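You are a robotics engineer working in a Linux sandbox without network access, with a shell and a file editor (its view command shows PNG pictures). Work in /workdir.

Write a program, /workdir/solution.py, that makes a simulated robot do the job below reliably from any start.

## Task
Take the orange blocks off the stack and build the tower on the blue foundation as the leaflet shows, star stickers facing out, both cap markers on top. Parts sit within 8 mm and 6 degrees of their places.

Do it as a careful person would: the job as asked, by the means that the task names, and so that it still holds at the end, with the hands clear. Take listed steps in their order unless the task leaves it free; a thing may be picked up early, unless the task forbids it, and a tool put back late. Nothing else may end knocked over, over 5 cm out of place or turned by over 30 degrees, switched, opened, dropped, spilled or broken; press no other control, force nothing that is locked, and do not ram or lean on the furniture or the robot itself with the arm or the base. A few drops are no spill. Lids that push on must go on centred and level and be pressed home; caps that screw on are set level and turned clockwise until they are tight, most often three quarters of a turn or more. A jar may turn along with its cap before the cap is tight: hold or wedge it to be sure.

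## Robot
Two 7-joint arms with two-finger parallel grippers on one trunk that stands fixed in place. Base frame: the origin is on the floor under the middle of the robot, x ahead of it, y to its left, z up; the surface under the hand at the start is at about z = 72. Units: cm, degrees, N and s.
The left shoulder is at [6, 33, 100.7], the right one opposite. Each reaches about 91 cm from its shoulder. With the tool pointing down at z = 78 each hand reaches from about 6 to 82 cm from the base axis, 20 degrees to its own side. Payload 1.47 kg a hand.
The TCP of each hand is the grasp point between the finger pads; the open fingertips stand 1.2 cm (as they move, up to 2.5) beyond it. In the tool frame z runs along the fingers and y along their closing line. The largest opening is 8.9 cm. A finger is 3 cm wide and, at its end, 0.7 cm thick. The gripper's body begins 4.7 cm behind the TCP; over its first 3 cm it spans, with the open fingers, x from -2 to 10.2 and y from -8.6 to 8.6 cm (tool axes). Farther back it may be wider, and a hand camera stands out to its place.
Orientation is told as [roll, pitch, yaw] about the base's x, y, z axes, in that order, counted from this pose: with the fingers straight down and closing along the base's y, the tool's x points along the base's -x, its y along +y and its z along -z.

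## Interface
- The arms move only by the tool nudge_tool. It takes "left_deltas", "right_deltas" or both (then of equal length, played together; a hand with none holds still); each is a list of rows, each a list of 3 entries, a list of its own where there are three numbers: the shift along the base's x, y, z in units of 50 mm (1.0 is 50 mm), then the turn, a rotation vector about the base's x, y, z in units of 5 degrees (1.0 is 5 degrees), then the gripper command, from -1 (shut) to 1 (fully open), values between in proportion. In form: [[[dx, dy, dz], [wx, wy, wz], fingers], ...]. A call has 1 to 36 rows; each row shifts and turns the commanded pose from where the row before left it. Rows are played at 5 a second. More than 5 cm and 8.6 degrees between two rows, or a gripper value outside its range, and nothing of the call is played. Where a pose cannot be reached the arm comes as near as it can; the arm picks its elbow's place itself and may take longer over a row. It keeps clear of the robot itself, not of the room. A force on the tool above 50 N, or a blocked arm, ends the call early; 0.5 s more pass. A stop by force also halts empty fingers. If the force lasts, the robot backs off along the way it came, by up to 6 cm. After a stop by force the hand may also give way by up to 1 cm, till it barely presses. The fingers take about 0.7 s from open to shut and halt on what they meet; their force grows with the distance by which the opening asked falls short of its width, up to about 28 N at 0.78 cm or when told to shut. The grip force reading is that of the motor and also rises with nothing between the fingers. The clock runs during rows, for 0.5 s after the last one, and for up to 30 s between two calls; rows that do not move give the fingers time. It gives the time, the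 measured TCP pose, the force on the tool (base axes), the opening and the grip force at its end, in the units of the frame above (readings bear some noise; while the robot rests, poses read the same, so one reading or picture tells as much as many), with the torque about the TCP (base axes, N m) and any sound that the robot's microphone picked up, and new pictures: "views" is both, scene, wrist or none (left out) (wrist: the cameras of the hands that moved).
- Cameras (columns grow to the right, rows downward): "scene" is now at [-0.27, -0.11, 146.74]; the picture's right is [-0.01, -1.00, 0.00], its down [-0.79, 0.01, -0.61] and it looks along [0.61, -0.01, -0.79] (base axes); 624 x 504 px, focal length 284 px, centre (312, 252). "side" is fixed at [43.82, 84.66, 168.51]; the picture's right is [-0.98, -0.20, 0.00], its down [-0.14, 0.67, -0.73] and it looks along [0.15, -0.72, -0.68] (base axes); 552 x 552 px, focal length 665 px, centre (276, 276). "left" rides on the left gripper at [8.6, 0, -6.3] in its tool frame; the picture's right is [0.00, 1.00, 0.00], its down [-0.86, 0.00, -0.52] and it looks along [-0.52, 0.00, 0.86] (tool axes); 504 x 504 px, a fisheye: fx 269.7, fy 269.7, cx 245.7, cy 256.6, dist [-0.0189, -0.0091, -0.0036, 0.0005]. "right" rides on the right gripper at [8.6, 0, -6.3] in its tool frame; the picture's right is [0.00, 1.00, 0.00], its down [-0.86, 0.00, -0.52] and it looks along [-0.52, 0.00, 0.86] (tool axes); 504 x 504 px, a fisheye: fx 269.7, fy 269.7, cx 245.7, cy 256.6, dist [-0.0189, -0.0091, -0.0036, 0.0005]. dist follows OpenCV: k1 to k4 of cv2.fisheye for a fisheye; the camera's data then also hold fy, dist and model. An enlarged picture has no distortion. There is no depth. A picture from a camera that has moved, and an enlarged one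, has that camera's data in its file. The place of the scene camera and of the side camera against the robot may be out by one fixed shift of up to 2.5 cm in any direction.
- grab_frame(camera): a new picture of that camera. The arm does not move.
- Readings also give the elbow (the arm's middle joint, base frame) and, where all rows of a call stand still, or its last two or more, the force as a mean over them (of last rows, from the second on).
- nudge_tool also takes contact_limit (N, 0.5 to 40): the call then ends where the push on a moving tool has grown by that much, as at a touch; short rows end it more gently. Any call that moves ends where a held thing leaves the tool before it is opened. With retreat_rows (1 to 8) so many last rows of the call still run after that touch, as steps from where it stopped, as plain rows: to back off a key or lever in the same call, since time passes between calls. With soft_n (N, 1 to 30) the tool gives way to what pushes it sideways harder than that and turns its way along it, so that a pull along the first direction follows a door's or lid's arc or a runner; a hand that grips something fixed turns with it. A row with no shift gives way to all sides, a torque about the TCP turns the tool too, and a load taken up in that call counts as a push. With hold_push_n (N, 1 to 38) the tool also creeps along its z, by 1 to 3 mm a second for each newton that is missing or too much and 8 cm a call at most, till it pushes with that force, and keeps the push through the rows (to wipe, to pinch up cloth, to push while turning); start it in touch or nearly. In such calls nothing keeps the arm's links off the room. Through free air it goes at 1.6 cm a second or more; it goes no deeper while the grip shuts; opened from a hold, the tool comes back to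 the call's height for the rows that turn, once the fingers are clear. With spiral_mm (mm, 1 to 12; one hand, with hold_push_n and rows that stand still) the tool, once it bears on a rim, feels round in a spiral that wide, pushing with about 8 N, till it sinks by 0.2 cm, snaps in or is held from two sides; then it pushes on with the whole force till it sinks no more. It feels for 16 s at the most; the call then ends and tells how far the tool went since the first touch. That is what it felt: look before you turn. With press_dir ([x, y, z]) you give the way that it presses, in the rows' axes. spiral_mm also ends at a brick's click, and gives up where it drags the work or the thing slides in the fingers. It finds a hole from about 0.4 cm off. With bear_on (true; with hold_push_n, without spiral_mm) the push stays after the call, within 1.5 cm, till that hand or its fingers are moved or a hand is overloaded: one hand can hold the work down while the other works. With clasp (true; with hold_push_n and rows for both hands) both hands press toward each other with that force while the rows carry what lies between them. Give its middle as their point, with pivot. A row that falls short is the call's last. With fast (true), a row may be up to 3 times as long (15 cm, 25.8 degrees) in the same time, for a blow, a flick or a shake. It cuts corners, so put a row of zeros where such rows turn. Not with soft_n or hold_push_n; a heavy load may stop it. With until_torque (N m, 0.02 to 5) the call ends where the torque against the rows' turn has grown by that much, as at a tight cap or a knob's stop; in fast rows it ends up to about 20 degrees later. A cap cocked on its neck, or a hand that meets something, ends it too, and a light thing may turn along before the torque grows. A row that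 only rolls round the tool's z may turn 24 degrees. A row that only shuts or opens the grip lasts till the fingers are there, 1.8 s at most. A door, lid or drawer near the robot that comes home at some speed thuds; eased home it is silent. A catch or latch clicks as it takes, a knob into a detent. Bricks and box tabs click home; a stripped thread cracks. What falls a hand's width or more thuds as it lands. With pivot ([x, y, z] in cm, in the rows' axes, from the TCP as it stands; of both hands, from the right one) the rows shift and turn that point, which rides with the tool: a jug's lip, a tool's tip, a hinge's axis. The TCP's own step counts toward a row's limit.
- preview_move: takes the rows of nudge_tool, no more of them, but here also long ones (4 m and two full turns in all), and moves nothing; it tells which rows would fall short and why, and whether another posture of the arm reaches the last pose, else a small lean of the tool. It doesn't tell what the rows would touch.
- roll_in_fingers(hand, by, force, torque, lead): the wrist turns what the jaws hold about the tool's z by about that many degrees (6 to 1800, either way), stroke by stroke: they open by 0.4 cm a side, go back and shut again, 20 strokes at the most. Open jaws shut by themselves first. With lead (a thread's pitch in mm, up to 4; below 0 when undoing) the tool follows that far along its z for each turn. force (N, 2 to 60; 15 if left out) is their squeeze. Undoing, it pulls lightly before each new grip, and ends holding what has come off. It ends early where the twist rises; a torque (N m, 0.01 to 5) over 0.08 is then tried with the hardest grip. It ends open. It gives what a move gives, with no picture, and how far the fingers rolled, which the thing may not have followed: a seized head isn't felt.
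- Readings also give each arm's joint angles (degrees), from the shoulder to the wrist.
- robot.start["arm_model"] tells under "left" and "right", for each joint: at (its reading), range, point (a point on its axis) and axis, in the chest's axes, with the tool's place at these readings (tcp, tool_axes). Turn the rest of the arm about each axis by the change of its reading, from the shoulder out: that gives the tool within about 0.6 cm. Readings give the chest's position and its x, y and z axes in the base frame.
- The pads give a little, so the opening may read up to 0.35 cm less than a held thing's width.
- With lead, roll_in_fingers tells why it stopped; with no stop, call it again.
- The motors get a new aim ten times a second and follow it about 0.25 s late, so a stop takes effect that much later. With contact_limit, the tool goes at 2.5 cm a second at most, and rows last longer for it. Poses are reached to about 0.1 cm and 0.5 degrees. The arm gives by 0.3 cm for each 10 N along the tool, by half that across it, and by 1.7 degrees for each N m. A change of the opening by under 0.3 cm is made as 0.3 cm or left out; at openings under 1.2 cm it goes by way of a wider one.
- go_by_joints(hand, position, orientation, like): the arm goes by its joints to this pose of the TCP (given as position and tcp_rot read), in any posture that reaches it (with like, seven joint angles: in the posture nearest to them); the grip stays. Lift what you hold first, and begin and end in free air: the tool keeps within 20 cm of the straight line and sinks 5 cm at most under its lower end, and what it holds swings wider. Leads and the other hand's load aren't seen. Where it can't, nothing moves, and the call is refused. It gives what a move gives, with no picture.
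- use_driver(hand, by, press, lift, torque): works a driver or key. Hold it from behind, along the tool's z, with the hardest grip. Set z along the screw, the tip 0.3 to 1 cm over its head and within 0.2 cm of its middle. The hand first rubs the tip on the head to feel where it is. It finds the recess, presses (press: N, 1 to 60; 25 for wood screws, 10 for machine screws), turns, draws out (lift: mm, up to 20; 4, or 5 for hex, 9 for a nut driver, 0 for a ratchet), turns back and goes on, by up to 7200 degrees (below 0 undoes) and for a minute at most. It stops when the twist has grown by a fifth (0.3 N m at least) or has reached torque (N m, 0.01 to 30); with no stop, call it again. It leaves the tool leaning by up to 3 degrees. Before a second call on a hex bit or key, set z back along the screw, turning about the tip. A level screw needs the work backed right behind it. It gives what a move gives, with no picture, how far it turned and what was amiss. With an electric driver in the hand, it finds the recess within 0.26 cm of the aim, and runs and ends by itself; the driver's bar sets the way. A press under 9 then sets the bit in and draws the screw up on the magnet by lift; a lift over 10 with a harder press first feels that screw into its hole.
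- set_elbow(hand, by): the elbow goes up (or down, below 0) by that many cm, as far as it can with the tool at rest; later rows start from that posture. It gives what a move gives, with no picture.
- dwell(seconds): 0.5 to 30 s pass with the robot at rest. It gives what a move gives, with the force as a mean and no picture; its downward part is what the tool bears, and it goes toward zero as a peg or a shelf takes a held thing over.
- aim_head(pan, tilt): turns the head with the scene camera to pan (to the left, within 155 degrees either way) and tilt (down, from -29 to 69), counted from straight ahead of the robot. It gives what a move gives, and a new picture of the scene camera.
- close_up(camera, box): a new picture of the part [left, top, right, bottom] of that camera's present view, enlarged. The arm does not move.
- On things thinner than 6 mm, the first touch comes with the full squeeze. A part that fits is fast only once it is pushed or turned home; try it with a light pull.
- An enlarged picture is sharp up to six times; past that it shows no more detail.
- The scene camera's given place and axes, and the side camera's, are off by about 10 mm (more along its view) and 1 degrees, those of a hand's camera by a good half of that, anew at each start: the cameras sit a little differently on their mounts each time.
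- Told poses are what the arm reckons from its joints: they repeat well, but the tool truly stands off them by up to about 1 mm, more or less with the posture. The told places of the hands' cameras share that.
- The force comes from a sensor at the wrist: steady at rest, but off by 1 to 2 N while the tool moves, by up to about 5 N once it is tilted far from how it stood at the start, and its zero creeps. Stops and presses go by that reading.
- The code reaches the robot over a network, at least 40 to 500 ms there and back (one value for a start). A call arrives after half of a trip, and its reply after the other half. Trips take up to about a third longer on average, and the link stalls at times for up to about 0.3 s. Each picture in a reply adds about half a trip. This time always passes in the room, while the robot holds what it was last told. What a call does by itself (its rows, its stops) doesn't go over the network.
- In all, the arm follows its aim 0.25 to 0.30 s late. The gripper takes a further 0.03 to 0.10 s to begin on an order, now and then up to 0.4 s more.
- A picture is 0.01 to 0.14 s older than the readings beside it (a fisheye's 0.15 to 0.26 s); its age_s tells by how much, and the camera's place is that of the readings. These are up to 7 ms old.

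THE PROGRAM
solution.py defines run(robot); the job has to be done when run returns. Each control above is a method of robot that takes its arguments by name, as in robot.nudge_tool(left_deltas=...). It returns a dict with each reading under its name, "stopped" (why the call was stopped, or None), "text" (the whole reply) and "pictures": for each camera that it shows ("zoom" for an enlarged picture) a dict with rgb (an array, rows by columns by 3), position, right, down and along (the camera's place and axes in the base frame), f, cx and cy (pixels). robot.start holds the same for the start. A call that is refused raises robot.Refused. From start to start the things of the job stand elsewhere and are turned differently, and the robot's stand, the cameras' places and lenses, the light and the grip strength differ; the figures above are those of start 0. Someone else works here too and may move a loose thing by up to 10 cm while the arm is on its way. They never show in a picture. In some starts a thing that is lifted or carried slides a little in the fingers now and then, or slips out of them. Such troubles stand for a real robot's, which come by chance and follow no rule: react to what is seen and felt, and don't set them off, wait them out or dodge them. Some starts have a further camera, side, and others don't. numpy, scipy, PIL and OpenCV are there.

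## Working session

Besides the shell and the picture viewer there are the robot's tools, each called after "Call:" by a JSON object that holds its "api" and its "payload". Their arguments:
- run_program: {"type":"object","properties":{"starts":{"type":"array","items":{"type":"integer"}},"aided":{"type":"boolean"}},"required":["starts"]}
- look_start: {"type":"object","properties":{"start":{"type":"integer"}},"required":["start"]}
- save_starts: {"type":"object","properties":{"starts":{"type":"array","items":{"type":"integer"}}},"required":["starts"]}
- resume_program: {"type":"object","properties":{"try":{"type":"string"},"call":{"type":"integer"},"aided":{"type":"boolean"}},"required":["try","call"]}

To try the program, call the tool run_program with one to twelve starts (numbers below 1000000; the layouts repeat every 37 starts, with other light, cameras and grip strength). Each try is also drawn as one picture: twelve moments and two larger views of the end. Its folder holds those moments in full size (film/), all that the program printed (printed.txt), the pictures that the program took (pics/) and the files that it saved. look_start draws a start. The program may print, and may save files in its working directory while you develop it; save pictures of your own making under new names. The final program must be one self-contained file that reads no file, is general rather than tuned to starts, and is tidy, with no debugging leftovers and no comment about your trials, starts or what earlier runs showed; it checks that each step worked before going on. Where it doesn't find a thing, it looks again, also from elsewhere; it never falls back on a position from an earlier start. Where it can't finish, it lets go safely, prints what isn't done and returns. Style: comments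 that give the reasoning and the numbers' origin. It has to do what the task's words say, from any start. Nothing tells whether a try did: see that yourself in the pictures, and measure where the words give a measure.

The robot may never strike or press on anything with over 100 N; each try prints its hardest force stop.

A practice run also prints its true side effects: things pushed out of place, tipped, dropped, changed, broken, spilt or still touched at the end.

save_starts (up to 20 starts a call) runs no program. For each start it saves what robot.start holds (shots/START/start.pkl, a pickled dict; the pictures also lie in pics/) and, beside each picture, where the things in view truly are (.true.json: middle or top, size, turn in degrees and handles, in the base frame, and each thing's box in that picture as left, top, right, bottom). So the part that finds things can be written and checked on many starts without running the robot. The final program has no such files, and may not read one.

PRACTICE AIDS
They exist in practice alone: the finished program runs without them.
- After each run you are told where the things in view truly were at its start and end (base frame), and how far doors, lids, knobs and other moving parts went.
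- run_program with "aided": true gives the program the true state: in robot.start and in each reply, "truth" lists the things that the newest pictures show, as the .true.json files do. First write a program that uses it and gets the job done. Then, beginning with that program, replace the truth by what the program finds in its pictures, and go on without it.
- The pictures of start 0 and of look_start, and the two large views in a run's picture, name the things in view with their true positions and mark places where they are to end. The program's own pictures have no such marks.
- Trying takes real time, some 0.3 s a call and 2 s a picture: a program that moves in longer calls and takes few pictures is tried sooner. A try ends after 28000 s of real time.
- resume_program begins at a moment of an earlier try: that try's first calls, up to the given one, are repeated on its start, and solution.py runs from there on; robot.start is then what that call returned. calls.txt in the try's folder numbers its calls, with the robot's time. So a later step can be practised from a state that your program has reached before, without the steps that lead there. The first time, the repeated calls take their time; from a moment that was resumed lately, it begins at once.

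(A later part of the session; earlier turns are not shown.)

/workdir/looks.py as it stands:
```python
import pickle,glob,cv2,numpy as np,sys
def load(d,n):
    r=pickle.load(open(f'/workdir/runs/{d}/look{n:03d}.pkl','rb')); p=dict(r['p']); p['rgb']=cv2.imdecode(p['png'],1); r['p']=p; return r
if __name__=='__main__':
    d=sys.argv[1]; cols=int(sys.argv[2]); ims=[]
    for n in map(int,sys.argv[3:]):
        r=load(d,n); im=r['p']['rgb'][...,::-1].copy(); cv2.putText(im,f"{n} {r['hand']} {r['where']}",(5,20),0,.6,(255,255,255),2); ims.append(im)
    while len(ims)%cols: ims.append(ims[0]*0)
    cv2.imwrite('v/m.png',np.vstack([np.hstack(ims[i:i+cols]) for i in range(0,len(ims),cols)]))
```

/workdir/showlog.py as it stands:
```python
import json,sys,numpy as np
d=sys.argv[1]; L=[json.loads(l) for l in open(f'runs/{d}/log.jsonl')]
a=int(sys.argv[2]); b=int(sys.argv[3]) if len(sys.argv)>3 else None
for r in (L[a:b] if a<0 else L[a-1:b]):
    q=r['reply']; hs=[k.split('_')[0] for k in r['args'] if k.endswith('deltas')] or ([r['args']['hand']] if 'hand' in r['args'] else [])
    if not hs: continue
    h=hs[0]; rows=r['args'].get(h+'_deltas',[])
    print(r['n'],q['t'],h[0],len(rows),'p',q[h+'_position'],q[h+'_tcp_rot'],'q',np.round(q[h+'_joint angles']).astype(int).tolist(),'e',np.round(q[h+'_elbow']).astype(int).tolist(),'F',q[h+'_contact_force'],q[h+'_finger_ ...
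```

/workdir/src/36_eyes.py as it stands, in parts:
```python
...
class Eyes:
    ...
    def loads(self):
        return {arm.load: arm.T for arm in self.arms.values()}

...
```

Call:
{"api": "run_program", "payload": {"starts": [110,111,112,113,114,115,116,117,118,119,120,121], "aided": true}}

```text
start 110: the program ran to its end; ended at 1342 s after 527 calls; force stops 0; side effects: tower cap0 on the floor; picture: runs/019_start110/film.png
truly, at the start (base frame, cm): foundation plate middle [64.9, -9.3, 74.8], turned -9.0 degrees; practice block middle [44.4, 30.1, 91.5], turned -81.0 degrees; practice block middle [64.8, 33.2, 91.5], turned -81.0 degrees; practice block middle [42.8, 40.3, 91.5], turned -81.0 degrees; practice block middle [63.2, 43.4, 91.5], turned -81.0 degrees; practice block middle [44.4, 30.1, 81.3], turned -81.0 degrees; practice block middle [64.8, 33.2, 81.3], turned -81.0 degrees; practice block middle [42.8, 40.3, 81.3], turned -81.0 degrees; practice block middle [63.2, 43.4, 81.3], turned -81.0 degrees; starred practice block middle [45.9, 19.9, 81.3], turned -81.0 degrees; starred practice block middle [66.3, 23.0, 81.3], turned -81.0 degrees; cap marker middle [44.3, -43.6, 76.7], turned 29.0 degrees; cap marker middle [63.7, -37.9, 76.7], turned 151.0 degrees
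truly, at the end (base frame, cm): 
SABOTAGE block at [60.5 29.  89.8] share 0.28
Looking again, as sabotage.
SABOTAGE cap at [ 51.3 -27.5  97. ] share 0.46
Looking again, as sabotage.
A cap is nowhere to be seen.
A cap is nowhere to be seen.
Not done: step 6, back cap.
done t 1340 real 2071 looks 202

start 111: the program ran to its end; ended at 1356 s after 600 calls; force stops 0; side effects: none; picture: runs/019_start111/film.png
truly, at the start (base frame, cm): foundation plate middle [69.6, -9.7, 74.8], turned 11.0 degrees; practice block middle [55.4, 24.9, 91.5], turned -85.0 degrees; practice block middle [76.0, 26.7, 91.5], turned -85.0 degrees; practice block middle [54.6, 35.2, 91.5], turned -85.0 degrees; practice block middle [75.1, 36.9, 91.5], turned -85.0 degrees; practice block middle [55.4, 24.9, 81.3], turned -85.0 degrees; practice block middle [76.0, 26.7, 81.3], turned -85.0 degrees; practice block middle [54.6, 35.2, 81.3], turned -85.0 degrees; practice block middle [75.1, 36.9, 81.3], turned -85.0 degrees; starred practice block middle [56.3, 14.6, 81.3], turned -85.0 degrees; starred practice block middle [76.9, 16.4, 81.3], turned -85.0 degrees; cap marker middle [60.4, -49.8, 76.7], turned 119.0 degrees; cap marker middle [59.3, -34.5, 76.7], turned 44.0 degrees
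truly, at the end (base frame, cm): foundation plate middle [69.6, -9.7, 74.8], turned 11.0 degrees; practice block middle [84.7, -6.5, 81.3], turned -169.0 degrees; practice block middle [64.5, -10.5, 81.3], turned -169.0 degrees; practice block middle [74.7, -8.7, 81.3], turned -169.0 degrees; practice block middle [54.3, -12.6, 81.3], turned -169.0 degrees; practice block middle [60.3, -16.5, 91.5], turned -79.0 degrees; practice block middle [78.5, -2.6, 91.5], turned -79.0 degrees; practice block middle [80.5, -12.7, 91.5], turned -79.0 degrees; practice block middle [58.2, -6.4, 91.5], turned -79.0 degrees; starred practice block middle [68.3, -4.3, 101.7], turned 101.0 degrees; starred practice block middle [70.4, -14.7, 101.7], turned -79.0 degrees; cap marker middle [63.5, -5.6, 110.2], turned -169.0 degrees; cap marker middle [54.2, -31.8, 76.3], turned 121.0 degrees
SABOTAGE block at [70.  23.7 90.3] share 0.24
Looking again, as sabotage.
SABOTAGE cap at [ 59.6 -31.8  94. ] share 0.28
Looking again, as sabotage.
Looking again, as the grip on a cap failed.
Looking again, as the right hand has no free path.
Looking again, as the right hand has no free path.
Looking again, as the grip on a cap failed.
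Looking again, as the right hand has no free path.
Looking again, as the grip on a cap failed.
Looking again, as the grip on a cap failed.
Not done: step 6, back cap.
done t 1356 real 2261 looks 228
verdict [0.27, 0.07, 0.19, 0.15, 0.22, 0.28, 0.25, 0.37, 0.2, 0.47, 14.63, 0.12] [True, True]

start 112: the program ran to its end; ended at 785 s after 323 calls; force stops 0; side effects: none; picture: runs/019_start112/film.png
truly, at the start (base frame, cm): foundation plate middle [71.3, -8.3, 74.8], turned -161.0 degrees; practice block middle [49.9, 33.4, 91.5], turned -78.0 degrees; practice block middle [70.1, 37.9, 91.5], turned -78.0 degrees; practice block middle [47.7, 43.5, 91.5], turned -78.0 degrees; practice block middle [67.9, 47.9, 91.5], turned -78.0 degrees; practice block middle [49.9, 33.4, 81.3], turned -78.0 degrees; practice block middle [70.1, 37.9, 81.3], turned -78.0 degrees; practice block middle [47.7, 43.5, 81.3], turned -78.0 degrees; practice block middle [67.9, 47.9, 81.3], turned -78.0 degrees; starred practice block middle [52.1, 23.4, 81.3], turned -78.0 degrees; starred practice block middle [72.3, 27.8, 81.3], turned -78.0 degrees; cap marker middle [61.0, -51.6, 76.7], turned -172.0 degrees; cap marker middle [52.4, -39.5, 76.7], turned -159.0 degrees
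truly, at the end (base frame, cm): foundation plate middle [71.3, -8.3, 74.8], turned -161.0 degrees; practice block middle [85.8, -2.9, 81.3], turned -161.0 degrees; practice block middle [76.1, -6.4, 81.3], turned -161.0 degrees; practice block middle [66.6, -10.1, 81.3], turned -161.0 degrees; practice block middle [56.7, -13.3, 81.3], turned -161.0 degrees; practice block middle [63.1, -16.4, 91.5], turned -71.0 degrees; practice block middle [82.6, -9.6, 91.5], turned -71.0 degrees; practice block middle [59.8, -6.8, 91.5], turned -71.0 degrees; practice block middle [53.9, 3.9, 77.3], turned -75.0 degrees; starred practice block middle [52.1, 23.3, 81.3], turned -78.0 degrees; starred practice block middle [72.3, 27.8, 81.3], turned -78.0 degrees; cap marker middle [61.0, -51.6, 76.7], turned -172.0 degrees; cap marker middle [52.4, -39.5, 76.7], turned -159.0 degrees
SABOTAGE block at [69.  49.6 87.8] share 0.13
Looking again, as sabotage.
Not done: step 4, block 1; step 5, back starred block; step 5, front starred block; step 6, back cap; step 6, front cap.
done t 784 real 1460 looks 118
verdict [0.39, 0.24, 0.22, 0.06, 0.25, 0.19, 10.06, 0.1, 45.79, 37.43, 50.61, 49.64] [False, False]

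start 113: the program ran to its end; ended at 1093 s after 490 calls; force stops 0; side effects: none; picture: runs/019_start113/film.png
truly, at the start (base frame, cm): foundation plate middle [56.0, -22.1, 74.8], turned -11.0 degrees; practice block middle [44.0, 25.3, 91.5], turned -98.0 degrees; practice block middle [64.5, 22.5, 91.5], turned -98.0 degrees; practice block middle [45.4, 35.5, 91.5], turned -98.0 degrees; practice block middle [65.9, 32.8, 91.5], turned -98.0 degrees; practice block middle [44.0, 25.3, 81.3], turned -98.0 degrees; practice block middle [64.5, 22.5, 81.3], turned -98.0 degrees; practice block middle [45.4, 35.5, 81.3], turned -98.0 degrees; practice block middle [65.9, 32.8, 81.3], turned -98.0 degrees; starred practice block middle [42.6, 15.1, 81.3], turned -98.0 degrees; starred practice block middle [63.1, 12.3, 81.3], turned -98.0 degrees; cap marker middle [40.7, -53.8, 76.7], turned 11.0 degrees; cap marker middle [46.8, -65.4, 76.7], turned -79.0 degrees; stack plate middle [54.3, 23.9, 74.8], turned -98.0 degrees
truly, at the end (base frame, cm): foundation plate middle [56.0, -22.1, 74.8], turned -11.0 degrees; practice block middle [71.0, -24.9, 81.3], turned 170.0 degrees; practice block middle [61.0, -23.1, 81.3], turned 169.0 degrees; practice block middle [51.0, -20.9, 81.3], turned 169.0 degrees; practice block middle [40.7, -19.3, 81.3], turned 169.0 degrees; practice block middle [66.7, -18.7, 91.5], turned -101.0 degrees; practice block middle [46.7, -15.0, 91.5], turned -100.0 degrees; practice block middle [64.9, -28.9, 91.5], turned -101.0 degrees; practice block middle [44.8, -25.2, 91.5], turned -101.0 degrees; starred practice block middle [54.7, -27.2, 101.7], turned -101.0 degrees; starred practice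 block middle [57.0, -16.7, 101.7], turned 79.0 degrees; cap marker middle [51.8, -16.0, 110.2], turned 79.0 degrees; cap marker middle [60.0, -28.2, 110.2], turned -11.0 degrees
SABOTAGE block at [43.  12.9 89.7] share 0.20
Looking again, as sabotage.
SABOTAGE cap at [ 42.  -48.1  77.3] share 0.12
Looking again, as sabotage.
The tower stands as the leaflet shows.
done t 1092 real 1800 looks 180
verdict [0.21, 0.23, 0.08, 0.23, 0.2, 0.5, 0.12, 0.32, 0.35, 0.32, 0.17, 0.14] [True, True]

start 114: the program ran to its end; ended at 992 s after 472 calls; force stops 0; side effects: none; picture: runs/019_start114/film.png
truly, at the start (base frame, cm): foundation plate middle [60.5, -8.0, 74.8], turned 160.0 degrees; practice block middle [50.3, 33.3, 91.5], turned -83.0 degrees; practice block middle [70.8, 35.7, 91.5], turned -83.0 degrees; practice block middle [49.0, 43.5, 91.5], turned -83.0 degrees; practice block middle [69.5, 46.0, 91.5], turned -83.0 degrees; practice block middle [50.3, 33.3, 81.3], turned -83.0 degrees; practice block middle [70.8, 35.7, 81.3], turned -83.0 degrees; practice block middle [49.0, 43.5, 81.3], turned -83.0 degrees; practice block middle [69.5, 46.0, 81.3], turned -83.0 degrees; starred practice block middle [51.5, 23.0, 81.3], turned -83.0 degrees; starred practice block middle [72.0, 25.5, 81.3], turned -83.0 degrees; cap marker middle [34.0, -40.6, 76.7], turned 170.0 degrees; cap marker middle [50.6, -52.4, 76.7], turned -69.0 degrees
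truly, at the end (base frame, cm): foundation plate middle [60.5, -8.0, 74.8], turned 160.0 degrees; practice block middle [65.3, -9.9, 81.3], turned 159.0 degrees; practice block middle [75.0, -13.3, 81.3], turned 160.0 degrees; practice block middle [55.7, -6.2, 81.3], turned 160.0 degrees; practice block middle [45.8, -2.8, 81.3], turned 159.0 degrees; practice block middle [71.9, -6.6, 91.5], turned -110.0 degrees; practice block middle [52.4, 0.3, 91.5], turned -110.0 degrees; practice block middle [68.3, -16.3, 91.5], turned -111.0 degrees; practice block middle [48.9, -9.3, 91.5], turned -110.0 degrees; starred practice block middle [58.8, -12.8, 101.7], turned -110.0 degrees; starred practice block middle [62.1, -3.1, 101.7], turned 70.0 degrees; cap marker middle [57.4, -1.2, 110.2], turned -111.0 degrees; cap marker middle [63.5, -14.6, 110.2], turned -21.0 degrees
SABOTAGE block at [54.4 18.6 94.7] share 0.44
Looking again, as sabotage.
Looking again, as a block slipped out of the right hand.
SABOTAGE cap at [ 43.7 -25.2  97.4] share 0.44
Looking again, as sabotage.
The tower stands as the leaflet shows.
done t 992 real 1756 looks 174
verdict [0.21, 0.07, 0.15, 0.06, 0.2, 0.11, 0.17, 0.14, 0.18, 0.09, 0.22, 0.13] [True, True]

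start 115: the program ran to its end; ended at 681 s after 308 calls; force stops 0; side effects: none; picture: runs/019_start115/film.png
truly, at the start (base frame, cm): foundation plate middle [56.1, -22.3, 74.8], turned -162.0 degrees; practice block middle [54.9, 25.6, 91.5], turned -105.0 degrees; practice block middle [74.8, 20.1, 91.5], turned -105.0 degrees; practice block middle [57.6, 35.5, 91.5], turned -105.0 degrees; practice block middle [77.5, 30.1, 91.5], turned -105.0 degrees; practice block middle [54.9, 25.6, 81.3], turned -105.0 degrees; practice block middle [74.8, 20.1, 81.3], turned -105.0 degrees; practice block middle [57.6, 35.5, 81.3], turned -105.0 degrees; practice block middle [77.5, 30.1, 81.3], turned -105.0 degrees; starred practice block middle [52.2, 15.6, 81.3], turned -105.0 degrees; starred practice block middle [72.1, 10.2, 81.3], turned -105.0 degrees; cap marker middle [43.5, -49.3, 76.7], turned 111.0 degrees; cap marker middle [74.7, -49.0, 76.7], turned 173.0 degrees
truly, at the end (base frame, cm): foundation plate middle [56.1, -22.3, 74.8], turned -162.0 degrees; practice block middle [41.4, -27.0, 81.3], turned -162.0 degrees; practice block middle [70.8, -17.4, 81.3], turned -162.0 degrees; practice block middle [51.1, -23.8, 81.3], turned -162.0 degrees; practice block middle [60.9, -20.6, 81.3], turned -161.0 degrees; practice block middle [67.3, -24.0, 91.5], turned -72.0 degrees; practice block middle [47.8, -30.4, 91.5], turned -71.0 degrees; practice block middle [64.2, -14.4, 91.5], turned -72.0 degrees; practice block middle [44.5, -20.6, 91.5], turned -71.0 degrees; starred practice block middle [57.6, -27.2, 101.7], turned -72.0 degrees; starred practice block middle [94.8, 4.3, 77.0], turned -141.0 degrees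; cap marker middle [43.5, -49.3, 76.7], turned 111.0 degrees; cap marker middle [74.7, -49.0, 76.7], turned 173.0 degrees
SABOTAGE block at [ 63.   -6.5 100.1] share 0.53
Looking again, as sabotage.
Not done: step 5, front starred block; step 6, back cap; step 6, front cap.
done t 680 real 1310 looks 116
verdict [0.14, 0.15, 0.15, 0.09, 0.19, 0.11, 0.21, 0.22, 0.1, 10.27, 42.7, 45.66] [True, False]

start 116: the program ran to its end; ended at 443 s after 180 calls; force stops 0; side effects: none; picture: runs/019_start116/film.png
truly, at the start (base frame, cm): foundation plate middle [73.8, -11.6, 74.8], turned -170.0 degrees; practice block middle [50.1, 37.5, 91.5], turned -89.0 degrees; practice block middle [70.7, 37.7, 91.5], turned -89.0 degrees; practice block middle [50.0, 47.8, 91.5], turned -89.0 degrees; practice block middle [70.6, 48.0, 91.5], turned -89.0 degrees; practice block middle [50.1, 37.5, 81.3], turned -89.0 degrees; practice block middle [70.7, 37.7, 81.3], turned -89.0 degrees; practice block middle [50.0, 47.8, 81.3], turned -89.0 degrees; practice block middle [70.6, 48.0, 81.3], turned -89.0 degrees; starred practice block middle [50.2, 27.2, 81.3], turned -89.0 degrees; starred practice block middle [70.8, 27.4, 81.3], turned -89.0 degrees; cap marker middle [55.1, -40.2, 76.7], turned -89.0 degrees; cap marker middle [69.7, -49.1, 76.7], turned 92.0 degrees
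truly, at the end (base frame, cm): foundation plate middle [73.8, -11.6, 74.8], turned -170.0 degrees; practice block middle [89.0, -8.6, 81.3], turned -170.0 degrees; practice block middle [78.7, -10.6, 81.3], turned -170.0 degrees; practice block middle [58.7, -14.3, 81.3], turned -170.0 degrees; practice block middle [68.7, -12.4, 81.3], turned -170.0 degrees; practice block middle [83.5, -15.1, 92.8], turned -80.0 degrees; practice block middle [70.6, 37.7, 81.3], turned -90.0 degrees; practice block middle [49.9, 47.8, 81.3], turned -90.0 degrees; practice block middle [70.5, 48.0, 81.3], turned -90.0 degrees; starred practice block middle [50.2, 27.2, 81.3], turned -89.0 degrees; starred practice block middle [70.8, 27.4, 81.3], turned -89.0 degrees; cap marker middle [55.1, -40.2, 76.7], turned -89.0 degrees; cap marker middle [69.7, -49.1, 76.7], turned 92.0 degrees
Looking again, as the block does not show where it should.
Not done: step 3, block 1; step 3, block 2; step 4, block 1; step 4, block 2; step 5, back starred block; step 5, front starred block; step 6, back cap; step 6,
done t 442 real 1110 looks 70
verdict [0.32, 0.21, 0.11, 0.13, 1.84, 12.51, 10.45, 12.53, 48.74, 39.67, 48.31, 48.64] [False, False]

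start 117: the program ran to its end; ended at 1031 s after 454 calls; force stops 0; side effects: none; picture: runs/019_start117/film.png
truly, at the start (base frame, cm): foundation plate middle [64.3, -8.7, 74.8], turned -171.0 degrees; practice block middle [55.9, 33.2, 91.5], turned -101.0 degrees; practice block middle [76.1, 29.4, 91.5], turned -101.0 degrees; practice block middle [57.8, 43.4, 91.5], turned -101.0 degrees; practice block middle [78.0, 39.6, 91.5], turned -101.0 degrees; practice block middle [55.9, 33.2, 81.3], turned -101.0 degrees; practice block middle [76.1, 29.4, 81.3], turned -101.0 degrees; practice block middle [57.8, 43.4, 81.3], turned -101.0 degrees; practice block middle [78.0, 39.6, 81.3], turned -101.0 degrees; starred practice block middle [53.9, 23.1, 81.3], turned -101.0 degrees; starred practice block middle [74.2, 19.3, 81.3], turned -101.0 degrees; cap marker middle [34.2, -39.7, 76.7], turned 54.0 degrees; cap marker middle [53.3, -51.0, 76.7], turned 138.0 degrees
truly, at the end (base frame, cm): foundation plate middle [64.3, -8.7, 74.8], turned -171.0 degrees; practice block middle [48.8, -11.2, 81.3], turned -171.0 degrees; practice block middle [69.4, -7.7, 81.3], turned -171.0 degrees; practice block middle [58.9, -9.3, 81.3], turned -171.0 degrees; practice block middle [79.5, -6.2, 81.3], turned -171.0 degrees; practice block middle [75.0, -12.1, 91.5], turned -81.0 degrees; practice block middle [54.9, -15.5, 91.5], turned -80.0 degrees; practice block middle [73.7, -2.0, 91.5], turned -81.0 degrees; practice block middle [53.2, -5.4, 91.5], turned -79.0 degrees; starred practice block middle [64.9, -13.6, 101.7], turned -81.0 degrees; starred practice block middle [63.4, -3.4, 101.7], turned 99.0 degrees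; cap marker middle [58.3, -4.4, 110.2], turned 99.0 degrees; cap marker middle [70.1, -12.8, 110.2], turned -171.0 degrees
SABOTAGE block at [53.  21.4 87.8] share 0.18
Looking again, as sabotage.
SABOTAGE cap at [ 59.  -38.2  75.8] share 0.22
Looking again, as sabotage.
The tower stands as the leaflet shows.
done t 1030 real 1747 looks 168
verdict [0.11, 0.2, 0.38, 0.26, 0.29, 0.12, 0.06, 0.22, 0.28, 0.24, 0.23, 0.15] [True, True]

start 118: the program ran to its end; ended at 1148 s after 488 calls; force stops 0; side effects: none; picture: runs/019_start118/film.png
truly, at the start (base frame, cm): foundation plate middle [39.3, -8.5, 74.8], turned -104.0 degrees; practice block middle [41.4, 37.9, 91.5], turned -82.0 degrees; practice block middle [61.9, 40.9, 91.5], turned -82.0 degrees; practice block middle [39.6, 48.2, 91.5], turned -82.0 degrees; practice block middle [60.4, 51.1, 91.5], turned -81.0 degrees; practice block middle [41.2, 37.8, 81.3], turned -82.0 degrees; practice block middle [61.7, 40.7, 81.3], turned -81.0 degrees; practice block middle [39.5, 48.1, 81.3], turned -82.0 degrees; practice block middle [60.1, 51.0, 81.3], turned -81.0 degrees; starred practice block middle [42.5, 27.4, 81.3], turned -82.0 degrees; starred practice block middle [63.0, 30.5, 81.3], turned -82.0 degrees; cap marker middle [45.8, -45.9, 76.7], turned 44.0 degrees; cap marker middle [71.4, -8.0, 76.7], turned -64.0 degrees
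truly, at the end (base frame, cm): foundation plate middle [39.3, -8.5, 74.8], turned -104.0 degrees; practice block middle [35.7, -23.6, 81.3], turned -104.0 degrees; practice block middle [38.2, -13.6, 81.3], turned -104.0 degrees; practice block middle [43.2, 6.5, 81.3], turned -104.0 degrees; practice block middle [40.7, -3.7, 81.3], turned -104.0 degrees; practice block middle [46.8, 0.2, 91.5], turned 166.0 degrees; practice block middle [32.0, -17.4, 91.5], turned 166.0 degrees; practice block middle [41.8, -19.9, 91.5], turned 166.0 degrees; practice block middle [36.9, 2.5, 91.5], turned 166.0 degrees; starred practice block middle [34.5, -7.5, 101.7], turned 166.0 degrees; starred practice block middle [44.5, -9.8, 101.7], turned -14.0 degrees; cap marker middle [45.5, -4.7, 110.2], turned 76.0 degrees; cap marker middle [63.2, -17.4, 76.3], turned 141.0 degrees
Looking again, as a block slipped out of the left hand.
SABOTAGE block at [57.7 39.9 99.7] share 0.27
Looking again, as sabotage.
SABOTAGE cap at [ 57.1 -10.5 111.8] share 0.53
Looking again, as sabotage.
Not done: step 6, front cap.
done t 1147 real 1857 looks 174
verdict [0.17, 0.26, 0.19, 0.18, 0.07, 0.17, 0.27, 0.25, 0.22, 0.32, 0.12, 14.56] [True, True]

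start 119: the program ran to its end; ended at 872 s after 416 calls; force stops 0; side effects: none; picture: runs/019_start119/film.png
truly, at the start (base frame, cm): foundation plate middle [65.9, -24.0, 74.8], turned 5.0 degrees; practice block middle [45.6, 13.1, 91.5], turned -97.0 degrees; practice block middle [66.0, 10.4, 91.5], turned -97.0 degrees; practice block middle [46.9, 23.3, 91.5], turned -97.0 degrees; practice block middle [67.3, 20.7, 91.5], turned -97.0 degrees; practice block middle [45.6, 13.1, 81.3], turned -97.0 degrees; practice block middle [66.0, 10.4, 81.3], turned -97.0 degrees; practice block middle [46.9, 23.3, 81.3], turned -97.0 degrees; practice block middle [67.3, 20.7, 81.3], turned -97.0 degrees; starred practice block middle [44.3, 2.8, 81.3], turned -97.0 degrees; starred practice block middle [64.7, 0.2, 81.3], turned -97.0 degrees; cap marker middle [33.4, -48.2, 76.7], turned -24.0 degrees; cap marker middle [51.3, -52.2, 76.7], turned 134.0 degrees; stack plate middle [55.8, 11.8, 74.8], turned -97.0 degrees
truly, at the end (base frame, cm): foundation plate middle [65.9, -24.0, 74.8], turned 5.0 degrees; practice block middle [70.9, -23.3, 81.3], turned -175.0 degrees; practice block middle [81.1, -22.4, 81.3], turned -175.0 degrees; practice block middle [60.7, -24.4, 81.3], turned -175.0 degrees; practice block middle [50.4, -25.3, 81.3], turned -174.0 degrees; practice block middle [76.4, -28.2, 91.5], turned -85.0 degrees; practice block middle [75.5, -17.7, 91.5], turned -84.0 degrees; practice block middle [55.9, -30.0, 91.5], turned -85.0 degrees; practice block middle [55.0, -19.9, 91.5], turned -85.0 degrees; starred practice block middle [65.2, -18.7, 101.7], turned 95.0 degrees; starred practice block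 middle [66.2, -29.2, 101.7], turned -85.0 degrees; cap marker middle [60.1, -19.1, 110.2], turned 5.0 degrees; cap marker middle [71.2, -28.5, 110.2], turned -175.0 degrees
SABOTAGE block at [51.6  2.7 90.3] share 0.49
Looking again, as sabotage.
SABOTAGE cap at [ 37.6 -44.8  78.4] share 0.12
Looking again, as sabotage.
The tower stands as the leaflet shows.
done t 871 real 1622 looks 156
verdict [0.32, 0.29, 0.1, 0.13, 0.22, 0.2, 0.35, 0.24, 0.17, 0.31, 0.35, 0.33] [True, True]

start 120: the program ran to its end; ended at 991 s after 432 calls; force stops 0; side effects: none; picture: runs/019_start120/film.png
truly, at the start (base frame, cm): foundation plate middle [42.8, -10.0, 74.8], turned 96.0 degrees; practice block middle [42.5, 38.3, 91.5], turned -85.0 degrees; practice block middle [63.1, 40.3, 91.5], turned -85.0 degrees; practice block middle [41.6, 48.6, 91.5], turned -85.0 degrees; practice block middle [62.1, 50.5, 91.5], turned -85.0 degrees; practice block middle [42.5, 38.3, 81.3], turned -85.0 degrees; practice block middle [63.1, 40.3, 81.3], turned -85.0 degrees; practice block middle [41.6, 48.6, 81.3], turned -85.0 degrees; practice block middle [62.1, 50.5, 81.3], turned -85.0 degrees; starred practice block middle [43.5, 28.1, 81.3], turned -85.0 degrees; starred practice block middle [64.1, 30.0, 81.3], turned -85.0 degrees; cap marker middle [63.8, -16.6, 76.7], turned 110.0 degrees; cap marker middle [42.1, -46.8, 76.7], turned 109.0 degrees
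truly, at the end (base frame, cm): foundation plate middle [42.8, -10.0, 74.8], turned 96.0 degrees; practice block middle [44.5, -25.4, 81.3], turned -84.0 degrees; practice block middle [43.6, -15.2, 81.3], turned -84.0 degrees; practice block middle [42.3, -5.0, 81.3], turned -84.0 degrees; practice block middle [41.4, 5.4, 81.3], turned -84.0 degrees; practice block middle [49.0, -19.5, 91.5], turned -174.0 degrees; practice block middle [38.8, -20.7, 91.5], turned -174.0 degrees; practice block middle [46.9, 0.8, 91.5], turned -174.0 degrees; practice block middle [36.7, -0.4, 91.5], turned -174.0 degrees; starred practice block middle [37.5, -10.4, 101.7], turned -174.0 degrees; starred practice block middle [48.1, -9.3, 101.7], turned 6.0 degrees; cap marker middle [47.6, -4.3, 110.2], turned 96.0 degrees; cap marker middle [33.7, -66.3, 76.3], turned -97.0 degrees
SABOTAGE block at [41.1 22.  90.4] share 0.47
Looking again, as sabotage.
SABOTAGE cap at [ 39.6 -30.4 100.9] share 0.57
Looking again, as sabotage.
Not done: step 6, front cap.
done t 990 real 1696 looks 162
verdict [0.22, 0.14, 0.28, 0.1, 0.08, 0.21, 0.15, 0.11, 0.25, 0.23, 0.24, 14.73] [True, True]

start 121: the program ran to its end; ended at 994 s after 419 calls; force stops 0; side effects: none; picture: runs/019_start121/film.png
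truly, at the start (base frame, cm): foundation plate middle [52.1, -32.0, 74.8], turned 108.0 degrees; practice block middle [42.9, 23.9, 91.5], turned -88.0 degrees; practice block middle [63.5, 24.6, 91.5], turned -88.0 degrees; practice block middle [43.0, 34.3, 91.5], turned -88.0 degrees; practice block middle [63.3, 34.9, 91.5], turned -88.0 degrees; practice block middle [42.9, 23.9, 81.3], turned -88.0 degrees; practice block middle [63.5, 24.6, 81.3], turned -88.0 degrees; practice block middle [42.7, 34.2, 81.3], turned -88.0 degrees; practice block middle [63.2, 34.9, 81.3], turned -88.0 degrees; starred practice block middle [43.2, 13.6, 81.3], turned -88.0 degrees; starred practice block middle [63.9, 14.3, 81.3], turned -88.0 degrees; cap marker middle [51.8, -69.0, 76.7], turned -139.0 degrees; cap marker middle [64.8, -64.5, 76.7], turned -4.0 degrees
truly, at the end (base frame, cm): foundation plate middle [52.1, -32.0, 74.8], turned 108.0 degrees; practice block middle [57.2, -46.5, 81.3], turned 108.0 degrees; practice block middle [50.4, -27.2, 81.3], turned -72.0 degrees; practice block middle [53.7, -36.9, 81.3], turned -72.0 degrees; practice block middle [47.2, -17.5, 81.3], turned -72.0 degrees; practice block middle [60.2, -39.9, 91.5], turned -161.0 degrees; practice block middle [53.8, -20.5, 91.5], turned -162.0 degrees; practice block middle [50.4, -43.1, 91.5], turned -162.0 degrees; practice block middle [44.0, -23.7, 91.5], turned -162.0 degrees; starred practice block middle [57.1, -30.1, 101.7], turned 19.0 degrees; starred practice block middle [47.1, -33.4, 101.7], turned -161.0 degrees; cap marker middle [55.2, -25.4, 110.2], turned -72.0 degrees; cap marker middle [48.8, -38.4, 110.2], turned 109.0 degrees
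SABOTAGE block at [60.6  8.  90.4] share 0.47
Looking again, as sabotage.
SABOTAGE cap at [ 58.5 -54.5 100.5] share 0.52
Looking again, as sabotage.
The tower stands as the leaflet shows.
done t 993 real 1670 looks 156
verdict [0.24, 0.15, 0.05, 0.38, 0.12, 0.31, 0.11, 0.29, 0.33, 0.22, 0.25, 0.13] [True, True]
```

```bash
cd /workdir && export OMP_NUM_THREADS=1; tail -22 runs/019_start116/out.txt | cut -c1-170; n=$(grep "tip 16\|tip -16" runs/019_start116/out.txt | sed 's/.*call \([0-9]*\).*/\1/' | head -1); python3 showlog.py 019_start116 $((n+4)) $((n+20)) | cut -c1-200; grep -l "tip [-1-9]" runs/0*/out.txt | xargs grep -H "tip [-1-9]" | cut -c1-150
```

```text
      touch 1.93 above goal; stopped in row 18 (left hand): the force on the tool changed
   [34] confirm block ok err -0.14 0.08 0.05 yaw -0.2 tilt 0/0 0.82/106 grp 0.71 1.1s
   [44] review, missing [] 11.2s
       foundation [ 73.6 -11.4  72. ] err -0.21 0.17 -0.05 yaw 0.6 tilt 0/0 on None  
t=250 call 115 next: right block [49.8 37.3 75. ] lean 40 w 5.3 tip 16 -> step 3, block 1 42.8s
   [46] confirm block ok err -0.06 -0.13 0.05 yaw -0.5 tilt 0/0 0.86/53 grp 0.89 1.1s
   [48] confirm foundation ok err -0.20 0.02 -0.05 yaw 0.5 tilt 0/0 0.78/62 grp 0.86 0.8s
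   [48] grip ok err 0.08 -0.06 -0.05 yaw 0.1 tilt 16/16 0.92/90 grp 0.92 gap 5.28 0.5s
      touch 1.95 above goal; stopped in row 14 (right hand): the force on the tool change
   [50] confirm block FAILED err 1.16 0.36 -1.25 yaw 0.7 tilt 0/8 BIG 0.18/95 grp 0.66 1.1s
Looking again, as the block does not show where it should.
   [60] review, missing [] 22.1s
       foundation [ 73.6 -11.4  72. ] err -0.21 0.17 -0.05 yaw 0.6 tilt 0/0 on None  
       block [ 84.2 -14.8  86.6] err -0.11 0.14 0.07 yaw -0.3 tilt 7/8 on None astray [ 1. -7. 10.]
next: nothing 27.3s
   [70] review, missing [] 12.8s
       foundation [ 73.6 -11.4  72. ] err -0.21 0.17 -0.05 yaw 0.6 tilt 0/0 on None  
       block [ 84.2 -14.8  86.5] err -0.12 0.11 0.01 yaw 0.0 tilt 8/8 on None astray [ 1. -8. 10.]
next: nothing 28.3s
Not done: step 3, block 1; step 3, block 2; step 4, block 1; step 4, block 2; step 5, back starred block; step 5, front starred block; step 6, back cap; step 6, front cap
done t 442 real 1110 looks 70
verdict [0.32, 0.21, 0.11, 0.13, 1.84, 12.51, 10.45, 12.53, 48.74, 39.67, 48.31, 48.64] [False, False]
120 291.6 r 20 p [44.86, 37.11, 88.14] [-0.2, 40.2, -89.8] q [55, 54, 5, 64, 34, 32, -58] e [21, -11, 114] F [-0.4, 0.3, 0.6] 7.4 []
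121 293.1 r 2 p [44.9, 37.06, 88.18] [-0.1, 40.2, -89.7] q [55, 54, 5, 65, 34, 32, -58] e [21, -11, 114] F [-0.5, 0.6, 0.8] 5.28 []
122 294.7 r 5 p [44.92, 37.06, 91.94] [-0.3, 40.2, -89.9] q [55, 51, 4, 63, 32, 36, -55] e [21, -11, 115] F [-0.5, 0.3, -1.4] 5.28 []
123 295.9 r 3 p [43.29, 36.98, 91.88] [0.0, 39.9, -89.7] q [56, 49, 4, 68, 32, 33, -55] e [20, -12, 116] F [-0.6, 0.4, -1.4] 5.28 []
124 302.4 r 29 p [75.94, -16.56, 103.42] [20.5, 38.2, -66.1] q [1, 49, -1, 45, 43, 82, -111] e [31, -33, 116] F [-0.4, 0.1, -1.3] 5.28 []
127 307.4 r 15 p [75.95, -16.76, 99.22] [20.7, 38.5, -66.5] q [2, 47, -4, 54, 47, 77, -116] e [31, -32, 117] F [-0.2, 0.3, 0.6] 5.28 ["stopped in row 14 (right hand): the force on the tool changed by 
128 308.8 r 2 p [75.94, -16.76, 99.22] [20.7, 38.5, -66.5] q [2, 47, -4, 54, 47, 77, -116] e [31, -32, 117] F [-0.4, 0.4, 0.7] 8.88 []
129 311.0 r 8 p [75.55, -19.8, 106.12] [20.6, 38.5, -66.6] q [-2, 49, -3, 40, 45, 87, -110] e [32, -34, 116] F [-0.5, 0.3, 0.2] 8.88 []
132 314.4 r 6 p [66.93, -21.42, 107.53] [20.8, 38.5, -66.6] q [-1, 23, -4, 79, 45, 79, -120] e [22, -34, 126] F [-0.3, 0.2, 0.6] 8.88 []
133 316.3 r 0 p [33.97, -44.03, 126.0] [0.2, 44.9, -120.1] q [-58, -23, 0, 101, 45, 118, -101] e [2, -27, 130] F [-0.2, 0.0, 1.1] 8.88 []
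134 317.2 l 0 p [34.02, 44.04, 125.99] [0.1, 44.9, 120.1] q [-57, -23, -1, 101, 45, 118, -101] e [2, 28, 130] F [1.5, 0.3, -0.6] 8.85 []
runs/013_start0/out.txt:265s step 4, block 2 right lean 40 tip 12 [54.6 35.2 75. ] [ 80.7 -12.7  85.2]
runs/013_start1/out.txt:254s step 4, block 2 left lean 50 tip 16 [67.9 47.9 75. ] [82.7 -9.8 85.2]
runs/013_start14/out.txt:292s step 4, block 2 left lean 60 tip 16 [46.8 44.3 75. ] [ 81.2 -15.2  85.2]
runs/013_start25/out.txt:204s step 3, block 2 right lean 50 tip 8 [53.4 26.3 75. ] [84.3 -3.1 85.2]
runs/013_start25/out.txt:295s step 4, block 2 right lean 50 tip 8 [52.3 36.5 75. ] [ 83.6 -13.4  85.2]
runs/013_start5/out.txt:253s step 4, block 2 right lean 40 tip 20 [50.1 37.5 75. ] [ 84.8 -14.9  85.2]
runs/013_start8/out.txt:257s step 4, block 2 right lean 20 tip 4 [66.  10.4 75. ] [ 76.6 -28.2  85.2]
runs/015_start37/out.txt:259s step 4, block 2 right lean 40 tip 12 [54.6 35.2 75. ] [ 80.7 -12.8  85.2]
runs/015_start38/out.txt:278s step 4, block 2 left lean 50 tip 16 [67.9 47.9 75. ] [82.7 -9.8 85.2]
runs/015_start42/out.txt:280s step 4, block 2 right lean 40 tip 20 [50.1 37.5 75. ] [ 84.8 -14.9  85.2]
runs/015_start51/out.txt:304s step 4, block 2 right lean 0 tip 12 [ 58.5 -11.3  95.4] [ 81.2 -15.2  85.2]
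runs/015_start62/out.txt:212s step 3, block 2 right lean 50 tip 8 [53.4 26.3 75. ] [84.3 -3.1 85.2]
runs/015_start62/out.txt:286s step 4, block 2 right lean 50 tip 4 [52.3 36.5 75. ] [ 83.6 -13.4  85.2]
runs/016_start79/out.txt:t=522 call 235 next: right block [49.9 37.2 75. ] lean 40 w 5.3 tip 16 -> step 3, block 1 29.6s
runs/017_start88/out.txt:t=205 call 92 next: left block [67.5 43.8 75. ] lean 60 w 5.3 tip 4 -> step 3, block 1 57.2s
runs/018_start99/out.txt:t=272 call 117 next: right block [53.4 26.1 75. ] lean 50 w 5.3 tip 8 -> step 3, block 2 43.1s
runs/018_start99/out.txt:t=418 call 174 next: right block [52.4 36.5 75. ] lean 50 w 5.3 tip 8 -> step 4, block 2 12.9s
runs/019_start116/out.txt:t=250 call 115 next: right block [49.8 37.3 75. ] lean 40 w 5.3 tip 16 -> step 3, block 1 42.8s
```

```bash
cd /workdir && export OMP_NUM_THREADS=1 && python3 looks.py 019_start116 2 47 48 49 50; grep -A8 "tip 16" runs/016_start79/out.txt | cut -c1-150; grep -A12 "tip 20" runs/013_start5/out.txt runs/015_start42/out.txt | cut -c1-170; python3 - <<'EOF'
import json
for l in open('/workdir/runs/019_start116/log.jsonl'):
    r=json.loads(l)
    if r['n'] in(125,130,131): print(r['n'],[t for t in r['reply']['truth'] if t[1][1]<0 and t[1][0]>70])
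EOF
```

```text
t=522 call 235 next: right block [49.9 37.2 75. ] lean 40 w 5.3 tip 16 -> step 3, block 1 29.6s
   [92] confirm block ok err 0.11 -0.48 0.05 yaw -0.5 tilt 0/0 0.61/72 grp 0.73 1.3s
   [94] confirm foundation ok err -0.14 -0.19 -0.05 yaw 0.7 tilt 0/0 0.75/62 grp 0.85 0.8s
   [94] grip ok err 0.03 -0.21 0.06 yaw 0.1 tilt 16/16 0.92/83 grp 0.92 gap 5.28 0.6s
      touch 0.9 above goal; stopped in row 14 (right hand): the force on the tool change
   [96] confirm block ok err 0.16 -0.08 0.05 yaw 0.5 tilt 0/0 0.93/86 grp 0.86 1.3s
t=591 call 253 next: left block [70.7 48.  75. ] lean 30 w 5.3 tip 0 -> step 3, block 2 2.1s
   [98] confirm block ok err -0.09 0.21 0.05 yaw -0.3 tilt 0/0 0.90/63 grp 0.80 1.0s
   [100] confirm foundation ok err -0.17 0.27 -0.05 yaw 0.9 tilt 0/0 0.22/103 grp 0.63 1.1s
runs/013_start5/out.txt:253s step 4, block 2 right lean 40 tip 20 [50.1 37.5 75. ] [ 84.8 -14.9  85.2]
runs/013_start5/out.txt-   gripped 5.28 [0.3 0.4 2.9]
runs/013_start5/out.txt-   lifted 5.28 [ 0.3  0.7 -1.3]
runs/013_start5/out.txt-   in hand [-0.13  0.06  0.12] yaw -0.8 tilt 20 model tilt 19.9 gap 5.28
runs/013_start5/out.txt-   seat [ 0.   -0.01 -0.  ] [0.3 0.4 0.5] stopped in row 15 (right hand): the forc
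runs/013_start5/out.txt-   placed [-0.17 -0.19 -0.05] 0.0 0
runs/013_start5/out.txt-301s step 4, block 1 left lean 40 tip 0 [70.6 48.  75. ] [ 64.6 -18.5  85.2]
runs/013_start5/out.txt-   gripped 5.33 [-2.1 -0.4  1.1]
runs/013_start5/out.txt-   lifted 5.33 [-2.1 -0.8 -1.6]
runs/013_start5/out.txt-   TROUBLE the left arm fell short of its goal by 12.6 cm and 1 degrees 5.33 [ 58.71 -15.87 114.  ]
runs/013_start5/out.txt-gave up: trouble while holding
runs/013_start5/out.txt-done 338.0 real 497
--
runs/015_start42/out.txt:280s step 4, block 2 right lean 40 tip 20 [50.1 37.5 75. ] [ 84.8 -14.9  85.2]
runs/015_start42/out.txt-   gripped 5.32 [ 0.6 -0.9 -0.2]
runs/015_start42/out.txt-   lifted 5.32 [ 0.7 -0.8 -2.7]
runs/015_start42/out.txt-   in hand [-0.04  0.02  0.01] yaw -1.0 tilt 20 model tilt 19.8 gap 5.32
runs/015_start42/out.txt-   seat [ 0.    0.01 -0.1 ] [ 0.2 -1.  -0.5] 5.32 stopped in row 16 (right hand): the forc
runs/015_start42/out.txt-   placed [ 0.06 -0.03 -0.05] -1.0 0
runs/015_start42/out.txt-320s step 4, block 1 left lean 40 tip 0 [70.6 48.  75. ] [ 64.6 -18.5  85.2]
runs/015_start42/out.txt-   gripped 5.28 [-0.3  0.6 -0.1]
runs/015_start42/out.txt-   lifted 5.28 [-0.2  0.6 -2. ]
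runs/015_start42/out.txt-   in hand [-0.12  0.05  0.12] yaw -1.0 tilt 0 model tilt 0.1 gap 5.28
runs/015_start42/out.txt-   seat [ 0.06 -0.05  0.02] [-0.1  0.9 -0.3] 5.28 stopped in row 18 (left hand): the force
runs/015_start42/out.txt-   placed [ 0.04 -0.05 -0.05] -1.0 0
runs/015_start42/out.txt-368s step 5, front starred block left lean 60 tip 0 [70.8 27.4 75. ] [ 74.7 -16.7  95.4]
125 [['foundation plate', [73.8, -11.6, 74.8], -170.0, 0], ['practice block', [89.0, -8.6, 81.3], -170.0, 0], ['practice block', [79.0, -10.5, 81.3], -170.0, 0], ['practice block', [82.5, -14.9, 98.2], -79.0, 16]]
130 [['foundation plate', [73.8, -11.6, 74.8], -170.0, 0], ['practice block', [89.0, -8.6, 81.3], -170.0, 0], ['practice block', [78.7, -10.6, 81.3], -170.0, 0], ['practice block', [83.5, -15.1, 92.8], -80.0, 8]]
131 [['foundation plate', [73.8, -11.6, 74.8], -170.0, 0], ['practice block', [89.0, -8.6, 81.3], -170.0, 0], ['practice block', [78.7, -10.6, 81.3], -170.0, 0], ['practice block', [83.5, -15.1, 92.8], -80.0, 8]]
```

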